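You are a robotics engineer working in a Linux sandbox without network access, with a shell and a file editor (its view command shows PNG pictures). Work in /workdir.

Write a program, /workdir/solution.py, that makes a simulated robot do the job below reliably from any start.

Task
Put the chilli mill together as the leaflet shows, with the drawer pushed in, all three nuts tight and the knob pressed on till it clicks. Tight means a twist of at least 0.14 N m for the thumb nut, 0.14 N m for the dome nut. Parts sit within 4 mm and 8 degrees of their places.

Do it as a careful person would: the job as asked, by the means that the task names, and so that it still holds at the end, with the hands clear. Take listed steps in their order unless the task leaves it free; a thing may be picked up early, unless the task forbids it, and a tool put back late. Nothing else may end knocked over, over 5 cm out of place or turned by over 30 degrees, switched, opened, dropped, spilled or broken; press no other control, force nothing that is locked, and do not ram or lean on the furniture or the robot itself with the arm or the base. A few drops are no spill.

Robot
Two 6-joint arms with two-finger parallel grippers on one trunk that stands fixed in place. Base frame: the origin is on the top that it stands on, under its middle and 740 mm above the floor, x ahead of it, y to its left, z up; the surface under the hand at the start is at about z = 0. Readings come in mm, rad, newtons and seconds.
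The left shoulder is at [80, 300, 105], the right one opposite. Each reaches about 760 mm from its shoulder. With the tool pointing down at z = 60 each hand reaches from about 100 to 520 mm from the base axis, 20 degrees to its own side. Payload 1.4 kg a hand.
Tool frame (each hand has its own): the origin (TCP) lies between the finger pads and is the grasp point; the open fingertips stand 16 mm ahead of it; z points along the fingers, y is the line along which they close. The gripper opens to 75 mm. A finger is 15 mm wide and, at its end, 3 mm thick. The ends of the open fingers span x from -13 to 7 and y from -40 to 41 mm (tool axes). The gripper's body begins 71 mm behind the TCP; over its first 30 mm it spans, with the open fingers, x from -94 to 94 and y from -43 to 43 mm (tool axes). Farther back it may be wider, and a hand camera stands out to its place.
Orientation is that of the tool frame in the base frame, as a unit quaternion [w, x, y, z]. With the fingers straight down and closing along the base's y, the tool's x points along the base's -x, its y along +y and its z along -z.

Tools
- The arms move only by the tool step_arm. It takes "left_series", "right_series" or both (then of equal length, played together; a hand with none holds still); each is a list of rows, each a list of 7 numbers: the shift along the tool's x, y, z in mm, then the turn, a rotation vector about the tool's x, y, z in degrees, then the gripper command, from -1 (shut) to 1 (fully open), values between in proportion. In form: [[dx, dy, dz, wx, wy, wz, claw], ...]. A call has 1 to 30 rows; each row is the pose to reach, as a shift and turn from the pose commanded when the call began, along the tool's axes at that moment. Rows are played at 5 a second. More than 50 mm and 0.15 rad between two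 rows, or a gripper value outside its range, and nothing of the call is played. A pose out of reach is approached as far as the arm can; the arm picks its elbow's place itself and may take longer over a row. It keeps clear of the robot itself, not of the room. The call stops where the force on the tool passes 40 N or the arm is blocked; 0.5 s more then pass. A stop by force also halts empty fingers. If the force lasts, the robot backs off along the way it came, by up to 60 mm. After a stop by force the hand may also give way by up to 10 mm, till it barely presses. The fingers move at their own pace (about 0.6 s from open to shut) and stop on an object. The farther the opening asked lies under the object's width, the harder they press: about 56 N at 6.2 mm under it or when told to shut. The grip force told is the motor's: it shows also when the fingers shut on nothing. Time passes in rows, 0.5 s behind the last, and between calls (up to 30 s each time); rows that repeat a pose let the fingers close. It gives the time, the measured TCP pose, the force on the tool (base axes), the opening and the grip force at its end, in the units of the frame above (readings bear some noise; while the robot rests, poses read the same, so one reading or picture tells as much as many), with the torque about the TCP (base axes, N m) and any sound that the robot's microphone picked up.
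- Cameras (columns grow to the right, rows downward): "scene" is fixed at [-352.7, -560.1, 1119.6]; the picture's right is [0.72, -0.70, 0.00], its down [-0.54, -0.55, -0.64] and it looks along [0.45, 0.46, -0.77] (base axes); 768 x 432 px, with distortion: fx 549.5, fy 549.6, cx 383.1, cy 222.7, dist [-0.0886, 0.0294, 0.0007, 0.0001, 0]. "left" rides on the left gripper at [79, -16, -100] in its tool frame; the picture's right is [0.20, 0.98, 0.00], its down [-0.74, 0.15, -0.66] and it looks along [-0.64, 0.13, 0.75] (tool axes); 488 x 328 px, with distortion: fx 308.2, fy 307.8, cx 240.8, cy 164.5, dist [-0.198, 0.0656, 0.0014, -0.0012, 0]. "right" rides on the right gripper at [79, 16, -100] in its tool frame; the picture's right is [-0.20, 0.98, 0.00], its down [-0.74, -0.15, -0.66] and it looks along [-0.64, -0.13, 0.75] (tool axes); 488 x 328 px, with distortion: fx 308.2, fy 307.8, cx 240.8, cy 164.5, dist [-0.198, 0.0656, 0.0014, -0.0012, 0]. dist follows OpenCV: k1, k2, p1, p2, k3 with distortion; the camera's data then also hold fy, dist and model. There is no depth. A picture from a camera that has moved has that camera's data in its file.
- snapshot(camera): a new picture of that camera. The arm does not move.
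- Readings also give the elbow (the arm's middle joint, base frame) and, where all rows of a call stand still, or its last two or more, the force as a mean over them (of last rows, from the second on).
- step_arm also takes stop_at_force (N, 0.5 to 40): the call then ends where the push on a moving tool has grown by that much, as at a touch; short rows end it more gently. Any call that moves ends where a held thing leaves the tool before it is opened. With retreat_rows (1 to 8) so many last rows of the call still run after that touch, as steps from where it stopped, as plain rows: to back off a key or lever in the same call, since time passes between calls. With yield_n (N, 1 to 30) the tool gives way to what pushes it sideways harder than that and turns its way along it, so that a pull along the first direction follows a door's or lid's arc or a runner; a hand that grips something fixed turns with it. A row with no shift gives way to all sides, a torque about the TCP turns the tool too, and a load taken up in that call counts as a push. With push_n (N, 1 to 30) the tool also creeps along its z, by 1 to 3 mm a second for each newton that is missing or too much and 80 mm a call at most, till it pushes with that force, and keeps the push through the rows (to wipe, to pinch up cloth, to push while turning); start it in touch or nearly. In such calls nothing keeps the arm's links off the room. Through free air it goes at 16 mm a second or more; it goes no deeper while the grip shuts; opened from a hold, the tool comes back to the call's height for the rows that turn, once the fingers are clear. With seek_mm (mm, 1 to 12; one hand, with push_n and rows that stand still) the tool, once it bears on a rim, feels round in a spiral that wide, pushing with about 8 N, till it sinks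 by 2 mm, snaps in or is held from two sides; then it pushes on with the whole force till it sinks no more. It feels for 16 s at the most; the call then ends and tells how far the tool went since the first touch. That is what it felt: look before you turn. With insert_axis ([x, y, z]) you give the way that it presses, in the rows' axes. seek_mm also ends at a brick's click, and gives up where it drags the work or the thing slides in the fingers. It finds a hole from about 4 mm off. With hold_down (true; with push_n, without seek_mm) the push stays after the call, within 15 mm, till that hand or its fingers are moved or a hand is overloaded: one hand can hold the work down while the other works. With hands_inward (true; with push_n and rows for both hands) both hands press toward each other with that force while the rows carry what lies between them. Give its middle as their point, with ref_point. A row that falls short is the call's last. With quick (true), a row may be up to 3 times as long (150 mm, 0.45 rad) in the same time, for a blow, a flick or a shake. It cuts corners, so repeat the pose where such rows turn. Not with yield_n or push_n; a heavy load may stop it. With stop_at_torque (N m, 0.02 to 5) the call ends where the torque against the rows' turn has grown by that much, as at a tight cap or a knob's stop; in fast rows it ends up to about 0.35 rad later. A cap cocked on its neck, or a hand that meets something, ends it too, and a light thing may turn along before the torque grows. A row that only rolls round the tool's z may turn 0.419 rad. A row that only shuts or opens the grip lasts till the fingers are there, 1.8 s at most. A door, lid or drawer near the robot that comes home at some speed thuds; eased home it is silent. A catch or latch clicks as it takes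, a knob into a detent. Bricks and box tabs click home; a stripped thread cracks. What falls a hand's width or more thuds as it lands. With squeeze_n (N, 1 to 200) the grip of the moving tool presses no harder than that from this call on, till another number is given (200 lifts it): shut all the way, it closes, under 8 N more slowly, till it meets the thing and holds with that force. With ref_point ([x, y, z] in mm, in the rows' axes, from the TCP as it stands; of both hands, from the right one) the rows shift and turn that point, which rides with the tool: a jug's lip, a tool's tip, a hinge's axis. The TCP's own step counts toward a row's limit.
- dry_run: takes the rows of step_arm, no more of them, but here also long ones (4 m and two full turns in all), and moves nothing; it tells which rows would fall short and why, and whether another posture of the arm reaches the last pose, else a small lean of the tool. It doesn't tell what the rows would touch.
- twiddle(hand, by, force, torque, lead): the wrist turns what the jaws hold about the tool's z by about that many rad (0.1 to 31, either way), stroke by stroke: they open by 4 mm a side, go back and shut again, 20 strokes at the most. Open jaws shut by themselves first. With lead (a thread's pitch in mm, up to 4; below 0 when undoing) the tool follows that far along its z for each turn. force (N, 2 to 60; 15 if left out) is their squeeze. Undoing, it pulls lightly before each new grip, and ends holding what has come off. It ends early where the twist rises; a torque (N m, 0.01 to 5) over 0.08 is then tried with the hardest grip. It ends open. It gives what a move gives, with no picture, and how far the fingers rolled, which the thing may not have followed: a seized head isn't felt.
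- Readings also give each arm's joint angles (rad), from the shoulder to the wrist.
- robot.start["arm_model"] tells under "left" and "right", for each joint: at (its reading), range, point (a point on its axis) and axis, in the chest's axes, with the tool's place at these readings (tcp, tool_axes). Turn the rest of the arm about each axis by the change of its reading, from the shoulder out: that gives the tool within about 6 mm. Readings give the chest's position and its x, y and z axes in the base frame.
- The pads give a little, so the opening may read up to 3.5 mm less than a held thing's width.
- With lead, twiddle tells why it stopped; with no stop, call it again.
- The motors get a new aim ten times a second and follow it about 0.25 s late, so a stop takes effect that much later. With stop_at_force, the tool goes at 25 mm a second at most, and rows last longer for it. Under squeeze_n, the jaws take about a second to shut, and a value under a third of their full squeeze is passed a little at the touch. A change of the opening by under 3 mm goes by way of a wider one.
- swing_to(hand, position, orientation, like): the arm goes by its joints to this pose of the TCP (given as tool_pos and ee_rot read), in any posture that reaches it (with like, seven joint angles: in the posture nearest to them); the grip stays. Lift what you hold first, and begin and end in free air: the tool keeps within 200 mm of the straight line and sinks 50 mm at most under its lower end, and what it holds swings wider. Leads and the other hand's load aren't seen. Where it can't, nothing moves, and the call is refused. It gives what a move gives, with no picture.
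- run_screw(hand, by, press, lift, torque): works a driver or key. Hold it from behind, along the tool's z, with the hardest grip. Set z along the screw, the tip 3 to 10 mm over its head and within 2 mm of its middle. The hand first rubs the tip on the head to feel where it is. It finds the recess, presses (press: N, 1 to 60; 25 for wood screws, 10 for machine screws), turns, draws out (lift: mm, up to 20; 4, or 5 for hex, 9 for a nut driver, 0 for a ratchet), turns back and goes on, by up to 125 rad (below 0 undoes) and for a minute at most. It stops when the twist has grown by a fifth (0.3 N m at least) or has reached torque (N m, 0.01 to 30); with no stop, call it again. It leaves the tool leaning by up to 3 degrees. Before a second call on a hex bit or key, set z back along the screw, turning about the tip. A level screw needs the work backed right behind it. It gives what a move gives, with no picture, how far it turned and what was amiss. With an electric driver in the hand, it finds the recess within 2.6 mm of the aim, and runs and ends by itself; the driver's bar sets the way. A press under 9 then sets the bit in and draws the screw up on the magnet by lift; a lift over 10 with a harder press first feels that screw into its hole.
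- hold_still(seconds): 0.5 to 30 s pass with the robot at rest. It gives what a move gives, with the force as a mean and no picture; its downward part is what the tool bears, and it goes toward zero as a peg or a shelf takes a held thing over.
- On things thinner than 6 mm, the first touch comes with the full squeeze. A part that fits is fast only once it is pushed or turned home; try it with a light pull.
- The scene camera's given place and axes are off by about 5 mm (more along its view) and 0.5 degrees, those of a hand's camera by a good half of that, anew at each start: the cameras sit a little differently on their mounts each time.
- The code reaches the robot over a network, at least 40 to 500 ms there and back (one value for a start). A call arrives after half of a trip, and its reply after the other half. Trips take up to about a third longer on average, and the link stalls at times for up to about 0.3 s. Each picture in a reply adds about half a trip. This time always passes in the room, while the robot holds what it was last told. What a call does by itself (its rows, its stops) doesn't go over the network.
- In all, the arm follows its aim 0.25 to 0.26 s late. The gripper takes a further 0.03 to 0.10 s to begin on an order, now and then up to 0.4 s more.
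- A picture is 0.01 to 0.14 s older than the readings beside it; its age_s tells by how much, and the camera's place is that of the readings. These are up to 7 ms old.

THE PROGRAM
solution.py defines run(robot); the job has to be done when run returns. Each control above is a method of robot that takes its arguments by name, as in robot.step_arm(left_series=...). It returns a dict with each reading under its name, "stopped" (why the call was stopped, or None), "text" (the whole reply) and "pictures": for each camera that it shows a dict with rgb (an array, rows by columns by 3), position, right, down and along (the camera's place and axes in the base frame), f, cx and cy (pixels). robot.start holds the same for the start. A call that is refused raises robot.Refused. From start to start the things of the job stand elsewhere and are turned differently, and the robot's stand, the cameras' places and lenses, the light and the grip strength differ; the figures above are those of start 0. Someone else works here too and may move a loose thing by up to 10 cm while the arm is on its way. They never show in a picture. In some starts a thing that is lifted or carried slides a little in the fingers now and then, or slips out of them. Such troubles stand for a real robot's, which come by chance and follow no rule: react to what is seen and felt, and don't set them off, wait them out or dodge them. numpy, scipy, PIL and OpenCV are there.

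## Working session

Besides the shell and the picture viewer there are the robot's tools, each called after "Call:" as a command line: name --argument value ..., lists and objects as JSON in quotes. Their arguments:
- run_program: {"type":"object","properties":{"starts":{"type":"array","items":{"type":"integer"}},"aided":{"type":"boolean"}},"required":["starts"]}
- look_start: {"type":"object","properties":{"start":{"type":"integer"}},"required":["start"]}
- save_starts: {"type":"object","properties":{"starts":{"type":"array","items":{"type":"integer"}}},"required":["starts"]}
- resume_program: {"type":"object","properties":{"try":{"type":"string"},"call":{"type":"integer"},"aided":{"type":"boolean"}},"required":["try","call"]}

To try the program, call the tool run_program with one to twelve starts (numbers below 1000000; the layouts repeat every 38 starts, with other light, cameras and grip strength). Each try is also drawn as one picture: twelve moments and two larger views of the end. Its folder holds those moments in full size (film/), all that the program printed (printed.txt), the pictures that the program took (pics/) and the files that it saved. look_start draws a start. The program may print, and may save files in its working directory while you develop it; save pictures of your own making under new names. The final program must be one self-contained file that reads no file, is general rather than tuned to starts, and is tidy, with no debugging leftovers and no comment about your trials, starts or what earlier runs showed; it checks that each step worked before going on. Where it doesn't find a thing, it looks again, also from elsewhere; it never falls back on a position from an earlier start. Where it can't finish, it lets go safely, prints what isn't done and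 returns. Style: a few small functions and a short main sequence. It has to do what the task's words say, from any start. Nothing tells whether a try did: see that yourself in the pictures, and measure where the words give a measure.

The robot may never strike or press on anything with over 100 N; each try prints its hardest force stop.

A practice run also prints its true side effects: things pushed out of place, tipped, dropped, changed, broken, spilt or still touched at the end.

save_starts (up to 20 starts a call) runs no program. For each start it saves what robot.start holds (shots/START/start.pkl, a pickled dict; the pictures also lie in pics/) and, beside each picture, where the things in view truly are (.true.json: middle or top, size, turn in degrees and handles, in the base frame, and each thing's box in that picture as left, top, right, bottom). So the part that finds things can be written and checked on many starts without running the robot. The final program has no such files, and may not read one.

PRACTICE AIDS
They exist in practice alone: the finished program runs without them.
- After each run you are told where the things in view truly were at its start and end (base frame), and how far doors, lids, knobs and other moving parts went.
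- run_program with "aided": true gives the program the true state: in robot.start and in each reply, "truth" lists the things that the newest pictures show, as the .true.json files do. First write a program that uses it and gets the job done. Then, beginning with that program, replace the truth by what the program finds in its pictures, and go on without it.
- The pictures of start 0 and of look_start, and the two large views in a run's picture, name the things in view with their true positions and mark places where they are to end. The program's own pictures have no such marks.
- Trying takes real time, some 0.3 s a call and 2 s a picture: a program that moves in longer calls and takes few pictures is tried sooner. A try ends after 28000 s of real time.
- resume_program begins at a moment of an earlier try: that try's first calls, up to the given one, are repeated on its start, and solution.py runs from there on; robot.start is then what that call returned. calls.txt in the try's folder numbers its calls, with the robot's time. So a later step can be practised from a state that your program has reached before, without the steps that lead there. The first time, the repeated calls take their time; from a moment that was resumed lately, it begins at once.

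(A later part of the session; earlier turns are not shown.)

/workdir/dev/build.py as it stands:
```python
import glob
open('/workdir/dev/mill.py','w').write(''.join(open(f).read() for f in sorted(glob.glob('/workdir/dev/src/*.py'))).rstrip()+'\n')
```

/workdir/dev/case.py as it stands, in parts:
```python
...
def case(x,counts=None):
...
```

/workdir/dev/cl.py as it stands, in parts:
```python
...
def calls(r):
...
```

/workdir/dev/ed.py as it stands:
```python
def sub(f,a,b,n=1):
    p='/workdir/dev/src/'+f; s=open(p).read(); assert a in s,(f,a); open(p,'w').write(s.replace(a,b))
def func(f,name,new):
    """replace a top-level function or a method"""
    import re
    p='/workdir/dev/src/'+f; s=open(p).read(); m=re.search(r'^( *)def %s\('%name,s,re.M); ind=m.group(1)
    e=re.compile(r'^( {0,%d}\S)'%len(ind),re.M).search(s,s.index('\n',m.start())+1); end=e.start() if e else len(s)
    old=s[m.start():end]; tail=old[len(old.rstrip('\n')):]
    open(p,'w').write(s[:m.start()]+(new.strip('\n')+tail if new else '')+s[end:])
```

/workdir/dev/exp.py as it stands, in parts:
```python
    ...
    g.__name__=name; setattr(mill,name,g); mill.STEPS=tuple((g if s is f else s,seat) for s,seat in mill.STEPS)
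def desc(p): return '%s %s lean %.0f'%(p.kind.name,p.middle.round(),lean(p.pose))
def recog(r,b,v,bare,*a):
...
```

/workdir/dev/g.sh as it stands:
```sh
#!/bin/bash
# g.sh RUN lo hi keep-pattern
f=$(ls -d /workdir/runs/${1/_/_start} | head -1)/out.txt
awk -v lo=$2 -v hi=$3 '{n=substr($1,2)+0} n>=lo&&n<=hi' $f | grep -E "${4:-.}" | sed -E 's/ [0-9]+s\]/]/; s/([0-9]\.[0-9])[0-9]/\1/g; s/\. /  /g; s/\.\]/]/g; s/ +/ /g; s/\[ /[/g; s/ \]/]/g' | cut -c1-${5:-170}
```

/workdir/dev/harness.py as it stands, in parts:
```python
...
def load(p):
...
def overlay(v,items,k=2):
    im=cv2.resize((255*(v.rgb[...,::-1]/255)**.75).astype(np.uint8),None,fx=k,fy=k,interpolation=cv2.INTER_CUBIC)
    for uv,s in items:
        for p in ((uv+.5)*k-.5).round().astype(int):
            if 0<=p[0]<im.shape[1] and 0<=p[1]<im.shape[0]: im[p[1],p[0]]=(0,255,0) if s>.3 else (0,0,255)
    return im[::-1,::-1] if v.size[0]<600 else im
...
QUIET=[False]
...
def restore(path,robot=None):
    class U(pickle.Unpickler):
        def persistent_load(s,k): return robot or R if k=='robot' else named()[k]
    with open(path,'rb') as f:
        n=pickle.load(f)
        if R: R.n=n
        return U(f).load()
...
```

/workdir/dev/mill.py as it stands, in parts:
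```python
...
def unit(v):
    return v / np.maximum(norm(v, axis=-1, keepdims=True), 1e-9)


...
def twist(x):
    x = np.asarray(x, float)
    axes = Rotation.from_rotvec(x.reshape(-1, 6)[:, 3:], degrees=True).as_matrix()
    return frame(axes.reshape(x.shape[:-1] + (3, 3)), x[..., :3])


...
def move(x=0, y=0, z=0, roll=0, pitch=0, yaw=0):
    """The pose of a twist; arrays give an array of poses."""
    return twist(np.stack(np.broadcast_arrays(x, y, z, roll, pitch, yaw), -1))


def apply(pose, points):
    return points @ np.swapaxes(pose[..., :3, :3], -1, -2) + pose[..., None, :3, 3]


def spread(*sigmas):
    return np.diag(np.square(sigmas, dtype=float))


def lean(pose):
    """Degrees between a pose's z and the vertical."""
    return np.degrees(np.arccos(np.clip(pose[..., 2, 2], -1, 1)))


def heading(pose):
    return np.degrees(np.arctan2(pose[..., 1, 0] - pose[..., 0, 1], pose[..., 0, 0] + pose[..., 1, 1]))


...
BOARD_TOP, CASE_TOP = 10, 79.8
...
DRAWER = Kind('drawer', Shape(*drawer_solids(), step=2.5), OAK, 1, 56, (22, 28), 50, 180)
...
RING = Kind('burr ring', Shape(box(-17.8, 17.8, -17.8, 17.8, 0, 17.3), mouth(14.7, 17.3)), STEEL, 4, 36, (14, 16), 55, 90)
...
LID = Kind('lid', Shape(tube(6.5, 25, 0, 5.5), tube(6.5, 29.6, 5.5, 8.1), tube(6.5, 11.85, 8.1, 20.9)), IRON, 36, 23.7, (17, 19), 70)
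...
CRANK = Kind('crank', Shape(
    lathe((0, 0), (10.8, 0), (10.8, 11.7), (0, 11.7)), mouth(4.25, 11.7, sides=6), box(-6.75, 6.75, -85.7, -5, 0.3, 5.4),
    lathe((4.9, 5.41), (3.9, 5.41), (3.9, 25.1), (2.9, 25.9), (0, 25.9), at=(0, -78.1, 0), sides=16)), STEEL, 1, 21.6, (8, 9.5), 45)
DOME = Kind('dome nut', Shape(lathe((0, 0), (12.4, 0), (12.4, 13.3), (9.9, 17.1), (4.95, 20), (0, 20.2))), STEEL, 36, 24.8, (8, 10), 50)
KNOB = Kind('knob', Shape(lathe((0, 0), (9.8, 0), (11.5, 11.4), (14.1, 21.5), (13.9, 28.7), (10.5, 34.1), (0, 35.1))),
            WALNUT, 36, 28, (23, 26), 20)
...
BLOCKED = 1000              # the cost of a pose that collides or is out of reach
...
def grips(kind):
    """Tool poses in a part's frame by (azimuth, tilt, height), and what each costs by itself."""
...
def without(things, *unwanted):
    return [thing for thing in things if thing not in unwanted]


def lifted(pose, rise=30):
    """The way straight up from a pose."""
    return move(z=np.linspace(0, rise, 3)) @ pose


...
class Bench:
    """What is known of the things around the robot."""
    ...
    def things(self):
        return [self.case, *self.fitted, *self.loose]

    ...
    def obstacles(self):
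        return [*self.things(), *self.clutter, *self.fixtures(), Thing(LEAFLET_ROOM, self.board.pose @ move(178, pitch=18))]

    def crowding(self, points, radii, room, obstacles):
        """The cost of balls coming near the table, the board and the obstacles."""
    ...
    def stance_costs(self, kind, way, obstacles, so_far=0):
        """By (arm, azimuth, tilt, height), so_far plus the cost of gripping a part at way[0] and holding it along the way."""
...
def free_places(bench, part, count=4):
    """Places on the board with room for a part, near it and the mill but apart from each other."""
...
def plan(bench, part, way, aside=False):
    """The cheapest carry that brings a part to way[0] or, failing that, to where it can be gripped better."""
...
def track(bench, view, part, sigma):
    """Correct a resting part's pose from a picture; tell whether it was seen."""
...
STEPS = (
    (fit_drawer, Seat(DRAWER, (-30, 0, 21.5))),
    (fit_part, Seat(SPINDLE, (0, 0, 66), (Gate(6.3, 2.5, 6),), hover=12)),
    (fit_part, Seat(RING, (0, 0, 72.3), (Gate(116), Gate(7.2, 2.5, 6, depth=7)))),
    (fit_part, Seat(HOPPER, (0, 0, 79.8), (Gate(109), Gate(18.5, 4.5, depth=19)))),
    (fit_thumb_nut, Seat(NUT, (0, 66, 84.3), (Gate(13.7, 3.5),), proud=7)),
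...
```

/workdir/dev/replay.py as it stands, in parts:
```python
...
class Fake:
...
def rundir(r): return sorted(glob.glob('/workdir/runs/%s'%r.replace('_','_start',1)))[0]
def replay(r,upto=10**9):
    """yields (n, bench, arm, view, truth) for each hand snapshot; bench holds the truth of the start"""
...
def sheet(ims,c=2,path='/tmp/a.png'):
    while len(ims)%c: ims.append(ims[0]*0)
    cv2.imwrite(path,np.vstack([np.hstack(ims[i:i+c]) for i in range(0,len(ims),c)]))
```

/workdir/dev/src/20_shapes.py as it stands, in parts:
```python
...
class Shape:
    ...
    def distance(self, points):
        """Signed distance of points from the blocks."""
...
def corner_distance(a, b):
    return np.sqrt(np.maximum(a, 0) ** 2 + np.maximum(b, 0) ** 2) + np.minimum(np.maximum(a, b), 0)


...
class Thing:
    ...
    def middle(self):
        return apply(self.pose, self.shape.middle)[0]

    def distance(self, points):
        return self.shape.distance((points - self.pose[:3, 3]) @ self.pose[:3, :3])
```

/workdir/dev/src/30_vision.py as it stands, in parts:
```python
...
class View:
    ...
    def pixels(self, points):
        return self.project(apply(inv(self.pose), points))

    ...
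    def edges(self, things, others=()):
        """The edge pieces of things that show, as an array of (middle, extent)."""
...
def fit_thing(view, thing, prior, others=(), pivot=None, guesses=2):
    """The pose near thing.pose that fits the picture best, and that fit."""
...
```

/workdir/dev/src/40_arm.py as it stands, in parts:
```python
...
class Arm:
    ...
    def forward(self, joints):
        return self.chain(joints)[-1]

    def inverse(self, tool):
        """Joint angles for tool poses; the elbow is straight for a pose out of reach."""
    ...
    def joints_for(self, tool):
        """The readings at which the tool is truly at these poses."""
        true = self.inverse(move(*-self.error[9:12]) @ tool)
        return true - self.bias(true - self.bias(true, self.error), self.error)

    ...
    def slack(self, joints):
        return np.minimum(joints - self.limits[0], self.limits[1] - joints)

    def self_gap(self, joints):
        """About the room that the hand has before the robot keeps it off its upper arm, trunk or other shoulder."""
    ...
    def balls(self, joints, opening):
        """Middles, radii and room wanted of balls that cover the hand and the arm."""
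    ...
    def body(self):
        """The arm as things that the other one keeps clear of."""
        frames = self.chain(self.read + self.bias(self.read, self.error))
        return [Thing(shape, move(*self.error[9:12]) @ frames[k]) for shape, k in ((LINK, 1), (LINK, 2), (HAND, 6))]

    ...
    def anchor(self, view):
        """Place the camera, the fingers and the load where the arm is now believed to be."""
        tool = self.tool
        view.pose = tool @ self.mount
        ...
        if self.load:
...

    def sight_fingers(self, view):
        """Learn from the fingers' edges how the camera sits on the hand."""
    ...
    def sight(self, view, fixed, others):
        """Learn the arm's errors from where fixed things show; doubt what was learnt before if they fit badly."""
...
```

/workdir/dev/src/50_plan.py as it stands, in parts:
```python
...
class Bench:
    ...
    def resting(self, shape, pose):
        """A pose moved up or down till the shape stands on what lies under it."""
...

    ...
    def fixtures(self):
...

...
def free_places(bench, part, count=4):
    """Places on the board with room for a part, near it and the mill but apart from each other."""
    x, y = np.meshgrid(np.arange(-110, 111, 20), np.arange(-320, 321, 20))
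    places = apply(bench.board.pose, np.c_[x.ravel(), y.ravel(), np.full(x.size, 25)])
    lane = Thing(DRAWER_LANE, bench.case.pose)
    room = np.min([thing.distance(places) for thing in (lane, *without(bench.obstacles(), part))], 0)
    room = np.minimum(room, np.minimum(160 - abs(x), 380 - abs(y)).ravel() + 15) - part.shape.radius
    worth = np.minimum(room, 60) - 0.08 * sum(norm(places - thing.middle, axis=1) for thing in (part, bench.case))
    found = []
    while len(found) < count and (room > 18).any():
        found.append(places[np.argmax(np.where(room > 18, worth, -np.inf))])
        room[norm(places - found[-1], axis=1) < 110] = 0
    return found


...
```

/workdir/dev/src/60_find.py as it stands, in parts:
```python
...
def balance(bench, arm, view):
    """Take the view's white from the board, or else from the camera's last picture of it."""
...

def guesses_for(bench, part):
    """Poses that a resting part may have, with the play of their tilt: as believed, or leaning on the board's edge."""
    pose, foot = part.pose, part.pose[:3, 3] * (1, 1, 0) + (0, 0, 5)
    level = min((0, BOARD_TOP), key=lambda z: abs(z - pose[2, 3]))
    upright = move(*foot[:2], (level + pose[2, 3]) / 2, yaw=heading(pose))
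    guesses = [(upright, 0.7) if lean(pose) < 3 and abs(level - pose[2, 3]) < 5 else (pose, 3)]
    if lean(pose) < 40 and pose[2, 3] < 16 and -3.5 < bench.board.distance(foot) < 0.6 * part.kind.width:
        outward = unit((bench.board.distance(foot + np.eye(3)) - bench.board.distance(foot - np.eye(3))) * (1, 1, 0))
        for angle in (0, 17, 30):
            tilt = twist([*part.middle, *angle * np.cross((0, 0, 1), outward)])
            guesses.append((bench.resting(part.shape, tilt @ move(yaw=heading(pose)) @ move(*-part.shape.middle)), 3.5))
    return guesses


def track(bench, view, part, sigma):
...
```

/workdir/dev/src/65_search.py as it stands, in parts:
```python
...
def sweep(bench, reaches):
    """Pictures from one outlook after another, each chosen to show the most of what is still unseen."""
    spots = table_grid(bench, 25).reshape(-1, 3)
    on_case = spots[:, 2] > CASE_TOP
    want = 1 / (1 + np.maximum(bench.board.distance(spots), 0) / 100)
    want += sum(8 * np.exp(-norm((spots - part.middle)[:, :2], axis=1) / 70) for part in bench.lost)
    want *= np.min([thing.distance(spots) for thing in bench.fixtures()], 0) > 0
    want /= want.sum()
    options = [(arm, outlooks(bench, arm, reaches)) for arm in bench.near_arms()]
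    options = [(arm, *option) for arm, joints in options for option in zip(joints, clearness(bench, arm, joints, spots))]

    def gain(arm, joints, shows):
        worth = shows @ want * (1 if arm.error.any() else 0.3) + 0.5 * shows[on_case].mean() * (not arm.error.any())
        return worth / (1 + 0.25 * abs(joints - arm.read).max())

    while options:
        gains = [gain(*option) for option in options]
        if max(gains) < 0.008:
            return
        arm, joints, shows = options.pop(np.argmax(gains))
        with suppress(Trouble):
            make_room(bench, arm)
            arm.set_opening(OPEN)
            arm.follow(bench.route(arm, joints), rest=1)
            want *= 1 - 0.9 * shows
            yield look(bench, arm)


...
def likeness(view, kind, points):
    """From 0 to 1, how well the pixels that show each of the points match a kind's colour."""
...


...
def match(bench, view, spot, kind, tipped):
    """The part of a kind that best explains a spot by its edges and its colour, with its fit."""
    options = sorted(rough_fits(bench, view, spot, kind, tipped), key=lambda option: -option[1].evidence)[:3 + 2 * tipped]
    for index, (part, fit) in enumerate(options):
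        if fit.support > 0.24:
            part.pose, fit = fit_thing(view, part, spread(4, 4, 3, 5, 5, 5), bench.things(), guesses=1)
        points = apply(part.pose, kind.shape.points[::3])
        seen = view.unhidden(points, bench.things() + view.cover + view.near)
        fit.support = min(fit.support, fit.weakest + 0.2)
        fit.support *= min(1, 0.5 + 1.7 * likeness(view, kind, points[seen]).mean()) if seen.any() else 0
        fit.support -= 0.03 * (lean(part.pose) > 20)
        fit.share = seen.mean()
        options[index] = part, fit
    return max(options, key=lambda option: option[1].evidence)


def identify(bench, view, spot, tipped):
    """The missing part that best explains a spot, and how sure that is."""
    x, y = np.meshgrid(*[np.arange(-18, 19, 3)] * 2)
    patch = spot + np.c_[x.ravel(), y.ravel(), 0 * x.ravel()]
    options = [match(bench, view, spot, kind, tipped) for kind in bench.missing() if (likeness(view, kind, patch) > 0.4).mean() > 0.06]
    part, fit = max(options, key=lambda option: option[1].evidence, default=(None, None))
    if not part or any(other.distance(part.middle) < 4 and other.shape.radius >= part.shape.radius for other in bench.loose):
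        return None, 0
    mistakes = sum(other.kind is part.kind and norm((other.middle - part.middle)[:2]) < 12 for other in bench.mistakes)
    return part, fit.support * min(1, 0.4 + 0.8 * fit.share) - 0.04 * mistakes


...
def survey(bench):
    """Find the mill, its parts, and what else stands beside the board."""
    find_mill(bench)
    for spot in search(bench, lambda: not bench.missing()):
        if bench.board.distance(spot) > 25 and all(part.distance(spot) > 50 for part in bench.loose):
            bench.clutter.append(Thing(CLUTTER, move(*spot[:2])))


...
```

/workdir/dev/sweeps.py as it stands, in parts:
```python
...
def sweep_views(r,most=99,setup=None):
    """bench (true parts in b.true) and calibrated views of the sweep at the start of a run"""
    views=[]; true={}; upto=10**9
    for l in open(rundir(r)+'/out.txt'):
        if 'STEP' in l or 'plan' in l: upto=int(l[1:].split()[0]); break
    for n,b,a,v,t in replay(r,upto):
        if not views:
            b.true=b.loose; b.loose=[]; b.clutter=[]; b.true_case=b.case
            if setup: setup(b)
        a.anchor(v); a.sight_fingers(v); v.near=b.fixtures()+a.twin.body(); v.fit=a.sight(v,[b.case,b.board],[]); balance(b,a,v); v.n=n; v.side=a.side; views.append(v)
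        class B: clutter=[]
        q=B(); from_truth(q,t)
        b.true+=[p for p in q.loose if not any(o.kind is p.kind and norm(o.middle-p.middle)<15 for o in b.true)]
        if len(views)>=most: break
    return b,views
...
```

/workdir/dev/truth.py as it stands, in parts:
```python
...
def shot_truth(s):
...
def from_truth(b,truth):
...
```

```bash
cd /workdir/dev; cat > /tmp/e.py <<'EOF'
import sys; sys.path.insert(0,'/workdir/dev')
from ed import *
func('50_plan.py','level','''
    def off_board(self, points):
        """How far points lie outside the board's outline; below zero inside it."""
        x, y, _ = np.moveaxis(abs((points - self.board.pose[:3, 3]) @ self.board.pose[:3, :3]), -1, 0)
        return corner_distance(x - 160, y - 380)

    def level(self, points):
        """The height of the table, the board or the case under points."""
        return BOARD_TOP * (self.off_board(points) < 0) + CASE_TOP * (self.case.distance(points * (1, 1, 0) + (0, 0, 60)) < 0)
''')
func('60_find.py','guesses_for','''
def guesses_for(bench, part):
    """Poses that a resting part may have, with the play of their tilt: as believed, or leaning on the board's edge."""
    pose, foot = part.pose, part.pose[:3, 3]
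    level = min((0, BOARD_TOP), key=lambda z: abs(z - foot[2]))
    upright = move(*foot[:2], (level + foot[2]) / 2, yaw=heading(pose))
    guesses = [(upright, 0.7) if lean(pose) < 3 and abs(level - foot[2]) < 5 else (pose, 3)]
    if lean(pose) < 40 and foot[2] < 16 and -6 < bench.off_board(foot) < 0.6 * part.kind.width:
        hinge = np.cross((0, 0, 1), unit(bench.off_board(foot + np.eye(3)) - bench.off_board(foot)))
        for angle in (0, 17, 30):
            leaning = twist([*part.middle, *angle * hinge]) @ move(yaw=heading(pose)) @ move(*-part.shape.middle)
            guesses.append((bench.resting(part.shape, leaning), 3.5))
    return guesses
''')
sub('65_search.py',"np.maximum(bench.board.distance(spots), 0)","np.maximum(bench.off_board(spots), 0)")
sub('65_search.py',"if bench.board.distance(spot) > 25","if bench.off_board(spot) > 25")
sub('50_plan.py',"np.minimum(160 - abs(x), 380 - abs(y)).ravel() + 15)","15 - bench.off_board(places))")
EOF
python /tmp/e.py; python build.py; cat > /tmp/v.py <<'EOF'
import sys; sys.path.insert(0,'/workdir/dev')
from replay import *
import time
H.QUIET[0]=True; H.log=lambda *a: None
np.set_printoptions(precision=1)
def views(r,ns):
    for n,b,a,v,t in replay(r,max(ns)):
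        a.anchor(v)
        if a.opening>25 and n<ns[0] or n in ns: 
            if a.opening>60: a.sight_fingers(v)
            v.near=b.fixtures()+a.twin.body(); a.sight(v,[b.case,b.board],[]); balance(b,a,v)
        if n in ns: yield n,b,a,v,t
def d(p): return p and '%s %s lean %.0f'%(p.kind.name,p.middle.round(),lean(p.pose))
for r,ns,kinds,spot in (('019_1',[42],[CRANK],(464,41,9)),('019_1',[50,52],[CRANK],(340,-294,19)),('019_35',[40,45,47,101],[KNOB],(77,-30,9)),('019_35',[45,47],[LID],(160,180,9)),('019_31',[21],[DOME],(247,-181,19))):
    for n,b,a,v,t in views(r,ns):
        keep=b.loose; b.loose=[p for p in keep if p.kind not in kinds]; b.missing=lambda: kinds
        p,s=identify(b,v,np.array(spot,float),True); print(r,n,d(p),'%.2f'%s); b.loose=keep
for r,n0,kind in (('019_7',[44,47],RING),('019_30',[53,56,59],RING)):
    print([l[:110] for l in open(rundir(r)+'/out.txt') if 'fit '+kind.name in l][:4])
EOF
OPENBLAS_NUM_THREADS=1 python /tmp/v.py
```

```text
019_1 42 crank [469.  52.   5.] lean 91 0.01
019_1 50 crank [ 364. -329.   22.] lean 0 0.64
019_1 52 crank [ 363. -328.   24.] lean 1 0.60
019_35 40 knob [ 86. -33.  17.] lean 7 0.26
019_35 45 knob [ 73. -42.  18.] lean 83 0.41
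019_35 47 knob [ 80. -27.  14.] lean 80 0.62
019_35 101 knob [ 89. -36.  21.] lean 34 0.28
019_35 45 None 0.00
019_35 47 lid [174. 182.  24.] lean 14 0.36
019_31 21 dome nut [ 247. -173.   20.] lean 1 0.58
['[37 116s]    fit burr ring s33 l591 [ 0.98  2.19  2.52  0.18  0.45 -1.22] at [153.93 -51.29  12.9 ] lean 0.5 y', '[37 116s]    fit burr ring s31 l563 [ 2.1  -1.66 -3.61 -0.53 -1.1   0.06] at [155.28 -55.25   6.78] lean 1.2 y', '[40 120s]    fit burr ring s26 l590 [ 0.46 -1.66 -2.09  0.32 -0.68  0.16] at [154.49 -52.9    9.36] lean 0.8 y', '[40 120s]    fit burr ring s27 l580 [ 0.21 -3.22 -3.81  0.21 -0.59  1.06] at [154.23 -54.48   7.64] lean 0.6 y']
['[53 149s]    fit burr ring s42 l482 [-3.54 -6.87  1.33  0.1  -0.6   2.04] at [157.12   6.49  10.63] lean 0.6 y', '[53 149s]    fit burr ring s44 l479 [-3.95 -9.36  3.06  0.16 -0.51  5.98] at [156.7    4.01  12.36] lean 0.5 y', '[57 153s]    fit burr ring s31 l565 [ 2.82  0.81 -0.28 -0.15  0.23  1.54] at [159.9    7.28  10.04] lean 0.3 y', '[57 153s]    fit burr ring s28 l583 [-1.05 -3.07 -1.26  0.33 -0.18  6.38] at [156.09   3.47   9.06] lean 0.4 y']
```

```bash
cd /workdir/dev; cat > /tmp/e.py <<'EOF'
import sys; sys.path.insert(0,'/workdir/dev')
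from ed import *
sub('65_search.py',"""            part.pose, fit = fit_thing(view, part, spread(4, 4, 3, 5, 5, 5), bench.things(), guesses=1)
""","""            part.pose, fit = max((fit_thing(view, Thing(kind.shape, guess, kind), spread(4, 4, 3, 5, 5, 5), bench.things(), guesses=1)
                                  for guess, _ in guesses_for(bench, part)), key=lambda option: option[1].support)
""")
EOF
python /tmp/e.py; python build.py; cat > /tmp/v2.py <<'EOF'
exec(open('/tmp/v.py').read().split('for r,ns,kinds')[0])
ims=[]
def crop(v,parts,at,w=110):
    im=H.overlay(v,[(v.pixels(v.edges([p])[:,0]),1) for p in parts],4)[::-1,::-1]; x,y=(v.pixels(at[None])[0]*4).astype(int); im=cv2.copyMakeBorder(im,*[300]*4,0)
    return cv2.resize(im[y+300-w*2:y+300+w*2,x+300-w*2:x+300+w*2][::-1,::-1],(330,330),interpolation=cv2.INTER_AREA)
for n,b,a,v,t in views('019_35',[40,45,47,101]):
    keep=b.loose; b.loose=[p for p in keep if p.kind not in (KNOB,LID)]
    b.missing=lambda:[LID]; p,s=identify(b,v,np.array([160,180,9.]),False); print(n,d(p),s)
    b.missing=lambda:[KNOB]; p,s=identify(b,v,np.array([77,-30,9.]),True); print(n,d(p),s)
    if n==47: K=p.pose
    if n==40: v40=v
    if n>=47:
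        for u in (v,v40):
            q=Thing(KNOB.shape,K,KNOB); pose,f=fit_thing(u,q,spread(5,5,2,3,3,8)); q.pose=pose; print('  track',f.support,f.weakest,d(q),likeness(u,KNOB,apply(q.pose,q.shape.points)).mean()); ims.append(crop(u,[q],q.middle))
    b.loose=keep
for n,b,a,v,t in views('019_31',[21]):
    b.loose=[p for p in b.loose if p.kind is not DOME]; b.missing=lambda:[DOME]; p,s=identify(b,v,np.array([247,-181,19.]),False); print(d(p),s); ims.append(crop(v,[p] if p else [],np.array([247,-173,20.])))
for r,ns in (('019_7',[37,40]),('019_30',[53,57])):
  for n,b,a,v,t in views(r,ns):
    p=[p for p in b.loose if p.kind is RING][0]; p.pose=move(*p.middle[:2],9,yaw=heading(p.pose)); print(track(b,v,p,5),d(p)); ims.append(crop(v,[p],p.middle))
sheet(ims,5)
EOF
OPENBLAS_NUM_THREADS=1 python /tmp/v2.py
```

```text
40 None 0
40 knob [ 86. -33.  17.] lean 7 0.26462699497568976
45 None 0
45 knob [ 73. -42.  18.] lean 83 0.41101911371270594
47 lid [169. 179.  19.] lean 22 0.4814503718762616
47 knob [ 80. -27.  14.] lean 80 0.6177806842407183
  track 0.6499034213121655 0.5920524300890129 knob [ 80. -27.  14.] lean 80 0.26065344987071404
  track 0.21115272706589866 0.16532631218605173 knob [ 81. -28.  13.] lean 79 0.16423362654079846
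101 None 0
101 knob [ 89. -36.  21.] lean 34 0.27571784724203396
  track 0.22666225099328255 0.20066174860573266 knob [ 81. -27.  13.] lean 79 0.1790739750466819
  track 0.21115272706589866 0.16532631218605173 knob [ 81. -28.  13.] lean 79 0.16423362654079846
dome nut [ 247. -173.   20.] lean 1 0.5833707548761701
True burr ring [164. -53.  16.] lean 16
True burr ring [164. -53.  15.] lean 19
True burr ring [156.  -5.  13.] lean 6
True burr ring [159.  -3.  13.] lean 18
```

View /tmp/a.png

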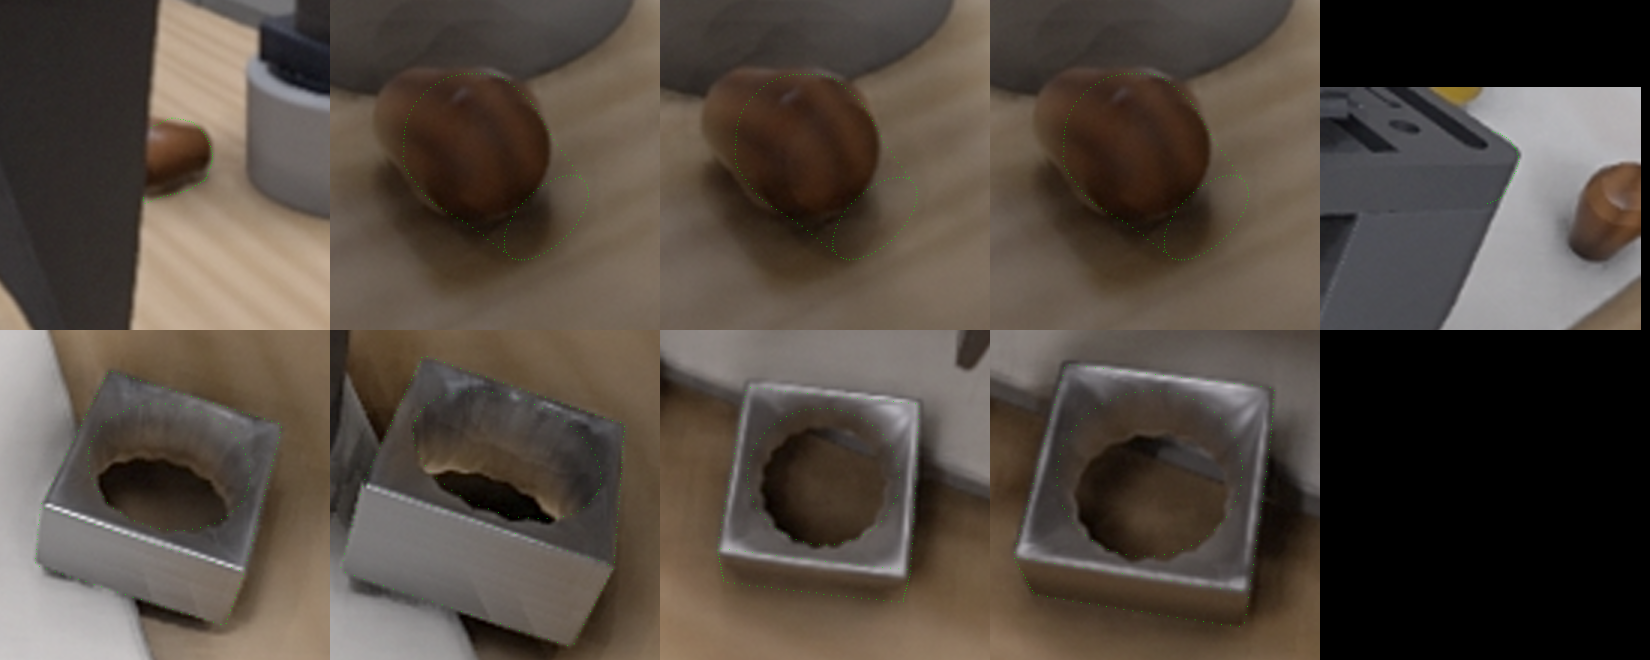

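```bash
cd /workdir/dev; python - <<'EOF'
from ed import *
sub('65_search.py',"min(1, 0.4 + 0.8 * fit.share)","min(1, 0.15 + 1.2 * fit.share)")
EOF
python build.py; cat > p.py <<'EOF'
import sys; sys.path.insert(0,'/workdir/dev')
from replay import *
import pickle,time
def way(b,seat):
    G=b.case.pose@move(*seat.place)
    return G@move([-64,-103,-103],[0,18,-18],[0,5,5],yaw=[0,-11,11]) if seat.kind is DRAWER else lifted(G,seat.gates[0].height+seat.hover+6)
def bench(s):
    b=Bench(Fake(pickle.load(open(f'/workdir/shots/{s}/start.pkl','rb')))); from_truth(b,shot_truth(s)); return b
if __name__=='__main__':
  for s in map(int,sys.argv[1:]):
    b=bench(s); out=[]; t=time.time()
    for f,seat in STEPS:
        kind=seat.kind; ps=[p for p in b.loose if p.kind is kind]; G=b.case.pose@move(*seat.place)
        if not ps: out.append('-'); b.fitted.append(Thing(kind.shape,G,kind)); continue
        p=ps[0]; txt=kind.name[:3]
        try:
            for k in range(3):
                c=plan(b,p,way(b,seat)); txt+=' %s%.0f/%d'%(c.arm.side[0],c.cost,180-lean(c.tool))
                if c.final and c.cost<BLOCKED: break
                txt+='>%d'%lean(c.goal); p.pose=c.goal if lean(c.goal)>kind.tipping else b.resting(p.shape,move(*c.goal[:3,3],yaw=heading(c.goal)))
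                if c.cost>=BLOCKED: raise Trouble
        except Trouble: txt+=' XXX'
        if not(c.final and c.cost<3 and k==0): out.append(txt)
        b.loose.remove(p); p.pose=G; b.fitted.append(p)
    print(s,'%.0fs'%(time.time()-t),' | '.join(out),flush=True)
EOF
export OPENBLAS_NUM_THREADS=1; (python p.py $(seq 0 2 37) > /tmp/p0.txt 2>&1 &  python p.py $(seq 1 2 37) > /tmp/p1.txt 2>&1; wait); cat /tmp/p0.txt /tmp/p1.txt | sort -n
```

```text
0 3s dra l5/15>0 l0/15 | - | -
1 4s - | bur r4/37
2 4s dra l5/15>0 l0/15 | cra l3/37
3 6s bur l7/7>0 l2/37
4 6s cra l6/22>0 l0/30
5 3s - | cra l5/37
6 6s cra r5/0>0 l0/30
7 4s dra l8/45>0 l0/15
8 4s 
9 4s 
10 4s dra l5/15>0 l0/15
11 4s thu l1000/45>0 XXX
12 4s dra l5/15>0 l0/15 | cra r4/22 | -
13 6s cra l7/45>0 r1/37 | dom l1000/37>0 XXX
14 7s bur l3/37 | cra r5/0>0 l0/30
15 6s dra l5/15>0 l0/15 | bur l7/7>0 l2/37
16 8s dom r51/0>0 r0/30
17 7s dra r1000/22>0 XXX | cra r5/7>0 r0/30 | kno r50/67
18 6s cra r5/7>0 r0/30
19 4s 
20 6s cra l5/0>0 l0/30
21 7s dra l5/15>0 l0/15 | - | cra l5/7>0 l0/30
22 6s thu l1000/45>0 XXX | cra l6/15>0 l0/30 | -
23 6s bur l7/7>0 l2/37
24 6s thu r21/74 | dom l7/37
25 6s cra l6/15>0 l0/30
26 3s 
27 3s dra l8/30>0 l3/7 | -
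28 4s dra l5/15>0 l0/15 | bur l1001/37>0 XXX | cra r6/37>0 l0/30
29 4s dra l5/15>0 l0/15
30 6s dra l5/7>0 l0/15 | cra r6/7>0 r0/30
31 7s dra l5/7>0 l0/15 | thu l1000/45>0 XXX | cra r5/7>0 r0/30 | dom l1000/45>0 XXX
32 4s dra l6/30>0 l0/15 | cra l5/37
33 4s dra l5/15>0 l0/15
34 6s dra l5/15>0 l0/15 | bur l6/30
35 7s thu r10/22>0 l0/22 | kno l32/67
36 4s dra l5/7>0 l0/15 | bur r18/30
37 7s dra l10/15>0 l5/7 | bur l7/7>0 l2/37 | cra r6/22>0 l1/37
```

```bash
cd /workdir/dev; cat > /tmp/q.py <<'EOF'
import sys; sys.path.insert(0,'/workdir/dev')
from p import *
np.set_printoptions(precision=0,suppress=True)
def real(r): d=rundir(r); return H.restore(d+'/ck_0.pkl',Fake(pickle.load(open(d+'/log.pkl','rb'))[2]))
def why(b,p):
    ob=without(b.obstacles(),p); tools,own=grips(p.kind); c=b.stance_costs(p.kind,lifted(p.pose),ob,own)
    print('  ',p.kind.name,p.middle,'lean %.0f'%lean(p.pose),'min cost',c.min((1,2,3)),'n',(c<100).sum((1,2,3)))
    for a in b.arms:
        J=a.joints_for(p.pose@tools[own<BLOCKED]); ok=(a.slack(J)>0.03).all(-1)
        if ok.any():
            g=a.self_gap(J[ok]); cr=b.crowding(*a.balls(J[ok],min(p.kind.width+12,75)),ob); cr0=b.crowding(*a.balls(J[ok],min(p.kind.width+12,75)),[])
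            print('     ',a.side,'in limits',ok.sum(),'gap>0',(g>0).sum(),'maxgap %.0f'%g.max(),'free of table',(cr0<1000).sum(),'free',(cr<1000).sum(),'both',((g>-5)&(cr<1000)).sum(),'maxgap free',g[cr<1000].max(initial=-999).round())
if __name__=='__main__':
  for r,k in (('019_1',DRAWER),('019_1',NUT),('019_1',HOPPER),('019_1',SPACER),('019_13',DOME),('019_22',NUT),('019_31',NUT)):
    b=real(r); print(r)
    for p in b.loose:
        if p.kind is k and (k is not NUT or lean(p.pose)>10 or p.middle[0]<200): why(b,p)
    if k is DRAWER:
        c=b.stance_costs(DRAWER,way(b,STEPS[0][1]),b.obstacles(),grips(DRAWER)[1]); print('   goal',c.min((1,2,3)),b.case.pose[:3,3])
  for s,k in ((11,NUT),(17,DRAWER),(28,RING),(16,DOME),(36,RING),(24,NUT)):
    b=bench(s); print(s)
    for p in b.loose:
        if p.kind is k and (k is not NUT or lean(p.pose)>10 or p.middle[0]<200): why(b,p)
EOF
cp /tmp/q.py why.py; OPENBLAS_NUM_THREADS=1 python why.py
```

```text
019_1
   drawer [227. 373.  31.] lean 0 min cost [   0. 1000.] n [8 0]
      left in limits 23 gap>0 14 maxgap 40 free of table 23 free 12 both 12 maxgap free 40.0
   goal [0. 1.] [274.  10.  10.]
019_1
   thumb nut [ 310. -379.   10.] lean 56 min cost [1000.    1.] n [ 0 72]
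      right in limits 449 gap>0 449 maxgap 119 free of table 108 free 76 both 76 maxgap free 119.0
019_1
   hopper [ 109. -106.   35.] lean 11 min cost [0. 0.] n [228 456]
      left in limits 614 gap>0 344 maxgap 93 free of table 535 free 312 both 230 maxgap free 75.0
      right in limits 793 gap>0 451 maxgap 58 free of table 724 free 512 both 405 maxgap free 56.0
019_1
   spacer ring [78. 49.  6.] lean 0 min cost [0. 0.] n [91 95]
      left in limits 772 gap>0 270 maxgap 62 free of table 425 free 99 both 46 maxgap free 40.0
      right in limits 721 gap>0 191 maxgap 53 free of table 393 free 114 both 39 maxgap free 27.0
019_13
   dome nut [ 275. -280.   12.] lean 6 min cost [1000.    0.] n [  0 468]
      left in limits 82 gap>0 72 maxgap 129 free of table 6 free 6 both 6 maxgap free 82.0
      right in limits 780 gap>0 715 maxgap 79 free of table 530 free 513 both 512 maxgap free 79.0
019_22
   thumb nut [ 160. -111.    6.] lean 2 min cost [0. 0.] n [156 177]
      left in limits 666 gap>0 542 maxgap 133 free of table 240 free 173 both 154 maxgap free 91.0
      right in limits 774 gap>0 615 maxgap 75 free of table 225 free 189 both 171 maxgap free 71.0
   thumb nut [ 164. -263.   10.] lean 89 min cost [1000. 1000.] n [0 0]
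      left in limits 220 gap>0 1 maxgap 1 free of table 0 free 0 both 0 maxgap free -999.0
      right in limits 577 gap>0 4 maxgap 7 free of table 16 free 0 both 0 maxgap free -999.0
019_31
   thumb nut [ 169. -335.    7.] lean 2 min cost [1000. 1000.] n [0 0]
      left in limits 85 gap>0 11 maxgap 24 free of table 0 free 0 both 0 maxgap free -999.0
      right in limits 880 gap>0 121 maxgap 23 free of table 137 free 0 both 0 maxgap free -999.0
11
   thumb nut [ 165. -297.   11.] lean 48 min cost [1000. 1000.] n [0 0]
      left in limits 188 gap>0 5 maxgap 4 free of table 1 free 0 both 0 maxgap free -999.0
      right in limits 596 gap>0 0 maxgap -15 free of table 87 free 0 both 0 maxgap free -999.0
17
   drawer [300. 261.  31.] lean 0 min cost [   0. 1000.] n [27  0]
      left in limits 37 gap>0 37 maxgap 87 free of table 27 free 27 both 27 maxgap free 87.0
28
   burr ring [452. 643.  19.] lean 0 min cost [1000. 1000.] n [0 0]
      left in limits 18 gap>0 18 maxgap 190 free of table 10 free 1 both 1 maxgap free 134.0
16
   dome nut [ 158. -276.   10.] lean 0 min cost [1000.   46.] n [0 2]
      left in limits 183 gap>0 71 maxgap 41 free of table 4 free 0 both 0 maxgap free -999.0
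      right in limits 876 gap>0 93 maxgap 18 free of table 113 free 2 both 0 maxgap free -51.0
36
   burr ring [ 168. -233.   17.] lean 21 min cost [1000.   12.] n [ 0 10]
      left in limits 48 gap>0 30 maxgap 58 free of table 32 free 0 both 0 maxgap free -999.0
      right in limits 88 gap>0 8 maxgap 23 free of table 65 free 12 both 0 maxgap free -11.0
24
   thumb nut [160. 204.  12.] lean 90 min cost [25. 14.] n [12 12]
      left in limits 535 gap>0 47 maxgap 21 free of table 46 free 14 both 0 maxgap free -25.0
      right in limits 297 gap>0 69 maxgap 28 free of table 32 free 16 both 0 maxgap free -7.0
```

```bash
cd /workdir/dev; cat > /tmp/q.py <<'EOF'
import sys; sys.path.insert(0,'/workdir/dev')
from why import *
def study(b,p,h):
    ob=without(b.obstacles(),p); print(p.kind.name,p.middle,'r from base',min(norm((p.middle-a.base-a.error[9:12])[:2]) for a in b.arms).round())
    az,ti,si=[x.ravel() for x in np.meshgrid(np.arange(0,360,10),np.arange(-60,76,5),(0,10,-10,20,-20,30,-30,45,-45))]
    for a in b.arms:
      for op in (p.kind.width+12,0):
        T=move(*p.middle[:2],h+abs(np.sin(np.radians(si)))*op/2,yaw=az)@move(roll=si)@move(pitch=180-ti)@move(z=-PAD); J=a.joints_for(T); ok=(a.slack(J)>0.04).all(-1)
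        if not ok.any(): continue
        g=np.where(ok,a.self_gap(J),-999); fr=np.zeros(len(J),bool); fr[ok]=b.crowding(*a.balls(J[ok],op),ob)<1000
        fr0=np.zeros(len(J),bool); fr0[ok]=b.crowding(*a.balls(J[ok],op),[])<1000
        s=''
        for m in (0,10,20,30,45):
            k=np.argmax(np.where(fr&(abs(si)==m),g,-999)); k0=np.argmax(np.where(fr0&(abs(si)==m),g,-999)); s+=' | %d: '%m+('%.0f(az%d t%d)'%(g[k],az[k],ti[k]) if fr[k] and abs(si[k])==m else '-')+('/%.0f'%g[k0] if fr0[k0] else '')
        print('   ',a.side[0],'op%d'%op,s)
for s,k in ((31,NUT),(11,NUT),(22,NUT),(16,DOME),(36,RING),(24,NUT),(35,KNOB),(17,KNOB)):
    b=bench(s)
    if s==22: b=real('019_22')
    for p in b.loose:
        if p.kind is k and p.middle[0]<200 and (abs(p.middle[1])>200 or k is KNOB): print(s,end=' '); study(b,p,11)
EOF
OPENBLAS_NUM_THREADS=1 python /tmp/q.py; head -5 free.txt; wc -l free.txt
```

```text
31 thumb nut [ 160. -339.    8.] r from base 107.0
    l op36  | 0: - | 10: -/-33 | 20: -19(az40 t-30)/-17 | 30: 3(az200 t40)/3 | 45: 17(az180 t40)/17
    l op0  | 0: -/-33 | 10: -23(az270 t45)/-23 | 20: -14(az270 t45)/-8 | 30: -3(az200 t35)/-3 | 45: 8(az170 t25)/8
    r op36  | 0: -/-19 | 10: -10(az350 t-25)/9 | 20: -9(az10 t-20)/1 | 30: 1(az210 t20)/1 | 45: 15(az220 t20)/15
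    r op0  | 0: -14(az310 t-25)/-3 | 10: -11(az260 t-40)/-1 | 20: -2(az260 t-40)/6 | 30: 8(az220 t30)/10 | 45: 22(az110 t30)/22
11 thumb nut [ 165. -297.   11.] r from base 105.0
    l op36  | 0: - | 10: -7(az40 t-25)/10 | 20: 12(az210 t40)/12 | 30: 21(az190 t40)/21 | 45: 28(az180 t40)/28
    l op0  | 0: 4(az240 t40)/4 | 10: 9(az250 t45)/10 | 20: 17(az200 t40)/17 | 30: 18(az260 t45)/18 | 45: 23(az270 t40)/23
    r op36  | 0: -/-41 | 10: -22(az330 t-25)/-17 | 20: -21(az10 t-20)/-21 | 30: -26(az10 t-15)/-25 | 45: -5(az170 t15)/-5
    r op0  | 0: -28(az310 t-20)/-24 | 10: -19(az50 t-20)/-19 | 20: -8(az70 t-25)/-8 | 30: 5(az120 t30)/5 | 45: 20(az230 t30)/21
22 thumb nut [ 164. -263.   10.] r from base 122.0
    l op36  | 0: -/-47 | 10: 23(az210 t40)/23 | 20: 27(az190 t40)/27 | 30: 30(az190 t40)/30 | 45: 35(az190 t40)/35
    l op0  | 0: 22(az220 t40)/22 | 10: 28(az230 t45)/28 | 20: 31(az240 t45)/31 | 30: 34(az250 t45)/34 | 45: 32(az280 t30)/40
    r op36  | 0: -17(az10 t-20)/-17 | 10: -4(az60 t-40)/-4 | 20: -6(az30 t-30)/-6 | 30: 3(az150 t20)/3 | 45: 12(az110 t-5)/12
    r op0  | 0: -6(az50 t-30)/-6 | 10: -3(az80 t-35)/-3 | 20: 4(az80 t-35)/4 | 30: 10(az70 t-30)/10 | 45: 18(az140 t15)/18
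16 dome nut [ 158. -276.   10.] r from base 101.0
    l op36  | 0: -/-52 | 10: 3(az30 t-30)/15 | 20: 17(az200 t40)/17 | 30: 22(az190 t40)/24 | 45: 25(az270 t40)/29
    l op0  | 0: 7(az240 t40)/11 | 10: 12(az250 t45)/16 | 20: 18(az250 t45)/18 | 30: 19(az260 t40)/20 | 45: 29(az260 t45)/29
    r op36  | 0: -26(az350 t-20)/-24 | 10: -14(az30 t-30)/-11 | 20: -13(az40 t-35)/-13 | 30: -2(az140 t25)/-2 | 45: 9(az120 t25)/9
    r op0  | 0: -14(az40 t-30)/-14 | 10: -12(az60 t-30)/-12 | 20: -6(az80 t-35)/-6 | 30: 1(az130 t30)/3 | 45: 19(az140 t35)/19
36 burr ring [ 168. -233.   17.] r from base 127.0
    l op48  | 0: - | 10: 36(az240 t40)/45 | 20: 43(az180 t35)/48 | 30: 32(az230 t35)/52 | 45: 32(az230 t35)/57
    l op0  | 0: 36(az250 t40)/44 | 10: 45(az250 t45)/50 | 20: 50(az250 t45)/52 | 30: 51(az260 t40)/55 | 45: 24(az320 t50)/61
    r op48  | 0: -20(az0 t-5)/-20 | 10: 8(az70 t-35)/15 | 20: 9(az70 t-40)/13 | 30: 5(az180 t5)/12 | 45: 13(az180 t0)/25
    r op0  | 0: 5(az100 t-40)/6 | 10: 7(az110 t-40)/13 | 20: 14(az110 t-35)/21 | 30: 27(az150 t30)/27 | 45: 38(az160 t25)/38
24 thumb nut [160. 204.  12.] r from base 139.0
    l op36  | 0: 7(az0 t-20)/10 | 10: 26(az300 t-35)/29 | 20: 24(az290 t-40)/27 | 30: 36(az200 t30)/36 | 45: 40(az70 t10)/40
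    l op0  | 0: 25(az270 t-40)/25 | 10: 29(az280 t-35)/29 | 20: 33(az280 t-35)/33 | 30: 38(az200 t30)/38 | 45: 46(az80 t20)/47
    r op36  | 0: 0(az30 t45)/52 | 10: 52(az120 t40)/56 | 20: 53(az180 t35)/59 | 30: 50(az130 t35)/64 | 45: 66(az70 t40)/71
    r op0  | 0: 54(az120 t40)/55 | 10: 60(az110 t45)/61 | 20: 63(az110 t45)/64 | 30: 67(az110 t45)/67 | 45: 70(az110 t40)/73
35 knob [ 75. -38.  13.] r from base 262.0
    l op40  | 0: 35(az340 t-40)/35 | 10: 40(az180 t45)/40 | 20: 42(az190 t45)/42 | 30: 44(az210 t50)/44 | 45: 47(az220 t50)/47
    l op0  | 0: 35(az340 t-40)/35 | 10: 40(az180 t45)/40 | 20: 42(az190 t45)/42 | 30: 45(az200 t45)/45 | 45: 47(az220 t45)/47
    r op40  | 0: 38(az130 t45)/38 | 10: 42(az120 t50)/42 | 20: 47(az130 t50)/47 | 30: 53(az130 t55)/53 | 45: 57(az130 t55)/57
    r op0  | 0: 38(az130 t45)/38 | 10: 41(az140 t45)/41 | 20: 43(az130 t45)/43 | 30: 49(az120 t50)/49 | 45: 55(az120 t50)/55
17 knob [ 152. -250.   13.] r from base 105.0
    l op40  | 0: 14(az230 t35)/21 | 10: 21(az240 t40)/27 | 20: 29(az240 t45)/29 | 30: 32(az260 t50)/36 | 45: 38(az260 t45)/41
    l op0  | 0: 17(az240 t40)/21 | 10: 21(az240 t40)/27 | 20: 26(az190 t40)/29 | 30: 30(az260 t45)/32 | 45: 37(az260 t40)/38
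    r op40  | 0: -10(az0 t-30)/-10 | 10: -6(az10 t-30)/-0 | 20: -5(az100 t-35)/-4 | 30: 3(az270 t30)/3 | 45: 13(az270 t20)/13
    r op0  | 0: -7(az80 t-40)/-5 | 10: -5(az80 t-35)/-2 | 20: 2(az80 t-35)/4 | 30: 7(az80 t-30)/7 | 45: 21(az160 t30)/21
{'CASE':[55.4,80.8,72.3,79.5,18.7,29.3,22,60.3,54.8,79.4,76,64,90,7.5,2.9,97,98,66,73.5,14.3],'BOARD':[160,380,1.1,9.2],
'drawer':[25,65,28,36,61,24,5,53.7,6.7,8.7,51.7,42.8,4.6,32.5,33,41,22.5],'spindle':[14,5,6.5,22,6,99.2,5.4,99.8,4,109.5,3,121,122],'burr ring':[18,17.5,14.5],
'hopper':[29,58.3,26.6,8.7,4.3,3.3,11,66],'thumb nut':[3,7.7,5.1,12.25,15.1],'lid':[6.5,26,5,29.7,7,12.1,20.3],'spacer ring':[6.5,16.6,10.6],
'crank':[10.8,11.4,4.25,6.8,86,.2,5.3,3.9,25.2,26.2,78.5],'dome nut':[12.4,13,9.7,17.4,4.65,20,20.2],'knob':[9.6,11.75,12,14.07,23,13.8,28.6,10.4,34.1,35.1]}
4 free.txt
```

```bash
cd /workdir/dev; ./g.sh 019_1 62 70 'plan|TROUBLE|text' 200; cat > /tmp/q.py <<'EOF'
import sys; sys.path.insert(0,'/workdir/dev')
from why import *
from cl import *
b=real('019_1'); L=calls(rundir('019_1')); a=b.arms[0]
for n in (63,64):
    if L[n][0]!='dry_run': continue
    T=a.forward(a.aim)@twist(L[n][1]['left_series'][-1][:6]); q=a.inverse(T); print(T[:3,3],np.round(q,2)*100,a.self_gap(q))
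print([ (p.kind.name,p.middle) for p in b.loose])
EOF
python /tmp/q.py; grep -l dry_run /workdir/runs/*/calls.txt | cut -d/ -f4 | cut -d_ -f1 | uniq -c
```

```text
[62] plan ['drawer'] -> left 0.5 tilt 8 az -0
[64] text: left hand would fall short: row 8 (row 8: the arm would meet the robot's body; short by 9.0 mm and 0.0 rad; no clear posture reaches the last pose from here; it does with the tool turned by
[64] plan ['drawer'] -> right 1000.0 tilt 22 az -0
[64] TROUBLE no grip on the drawer leads to its place
[64] plan ['drawer'] -> right 1000.0 tilt 22 az -0
[64] TROUBLE no grip on the drawer leads to its place
[64] plan ['drawer'] -> right 1000.0 tilt 22 az -0
[64] TROUBLE no grip on the drawer leads to its place
[207. 368.  49.] [  41. -190.  215.  122.    4.   24.] 1.8261125274012784
[('lid', array([312., 239.,  21.])), ('spindle', array([356., 156.,  71.])), ('dome nut', array([ 424., -128.,   19.])), ('spacer ring', array([78., 49.,  6.])), ('thumb nut', array([401.,  58.,  18.])), ('burr ring', array([150., 147.,  20.])), ('hopper', array([ 109., -106.,   35.])), ('drawer', array([227., 373.,  31.])), ('knob', array([407., -78.,  28.])), ('crank', array([449.,  44.,  15.])), ('thumb nut', array([ 310., -379.,   10.]))]
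      1 003
      1 015
      5 018
     12 019
```

```bash
cd /workdir/dev; cat > /tmp/q.py <<'EOF'
import sys; sys.path.insert(0,'/workdir/dev')
from why import *
for b in (real('019_1'),bench(17)):
    p=[p for p in b.loose if p.kind is DRAWER][0]; ob=without(b.obstacles(),p); own=grips(DRAWER)[1]
    print('places',free_places(b,p), p.shape.radius, heading(p.pose))
    here=b.stance_costs(DRAWER,lifted(p.pose),ob,own); there=b.stance_costs(DRAWER,way(b,STEPS[0][1]),ob)
    for n,c in (('here',here),('there',there)):
        for s in (0,1):
            for az in (0,18):
                v=c[s,az].min(-1)
                if (v<100).any(): print(n,s,az,{int(t):round(float(x),1) for t,x in zip(TILTS,v) if x<100})
    print([(q.kind.name[:3],*q.middle[:2].astype(int).tolist()) for q in b.loose])
EOF
OPENBLAS_NUM_THREADS=1 python /tmp/q.py
```

```text
places [array([ 283., -210.,   25.]), array([ 362., -290.,   25.])] 68.55428797675606 5.5708372943381175
here 0 0 {-22: 1.6, -15: 0.3, -7: 0.1, 0: 0.0}
there 0 0 {7: 0.2}
there 0 18 {7: 3.5, 15: 6.4}
there 1 0 {7: 0.3}
there 1 18 {7: 4.2, 15: 6.9}
[('lid', 311, 238), ('spi', 356, 155), ('dom', 424, -128), ('spa', 78, 49), ('thu', 401, 58), ('bur', 149, 146), ('hop', 109, -105), ('dra', 226, 372), ('kno', 406, -77), ('cra', 448, 43), ('thu', 309, -379)]
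places [array([ 405., -370.,   25.]), array([ 285., -390.,   25.])] 68.55428797675606 118.00000000000001
here 0 0 {-52: 1.9, -45: 1.4, -37: 1.0, -30: 0.7, -22: 0.5, -15: 0.4, -7: 4.3}
here 0 18 {7: 0.3, 15: 0.0, 22: 0.1, 30: 0.2, 37: 0.4, 45: 0.7, 52: 1.0}
there 0 0 {7: 1.0, 15: 0.1, 22: 0.0, 30: 0.0, 37: 0.0, 45: 4.0}
there 1 0 {7: 0.2, 15: 0.0, 22: 0.0, 30: 0.2}
[('dra', 300, 260), ('spi', 395, 55), ('bur', 136, 56), ('hop', 349, -254), ('lid', 241, 121), ('spa', 395, 218), ('cra', 156, -421), ('thu', 473, -192), ('thu', 412, -14), ('dom', 207, -87), ('kno', 152, -250)]
```

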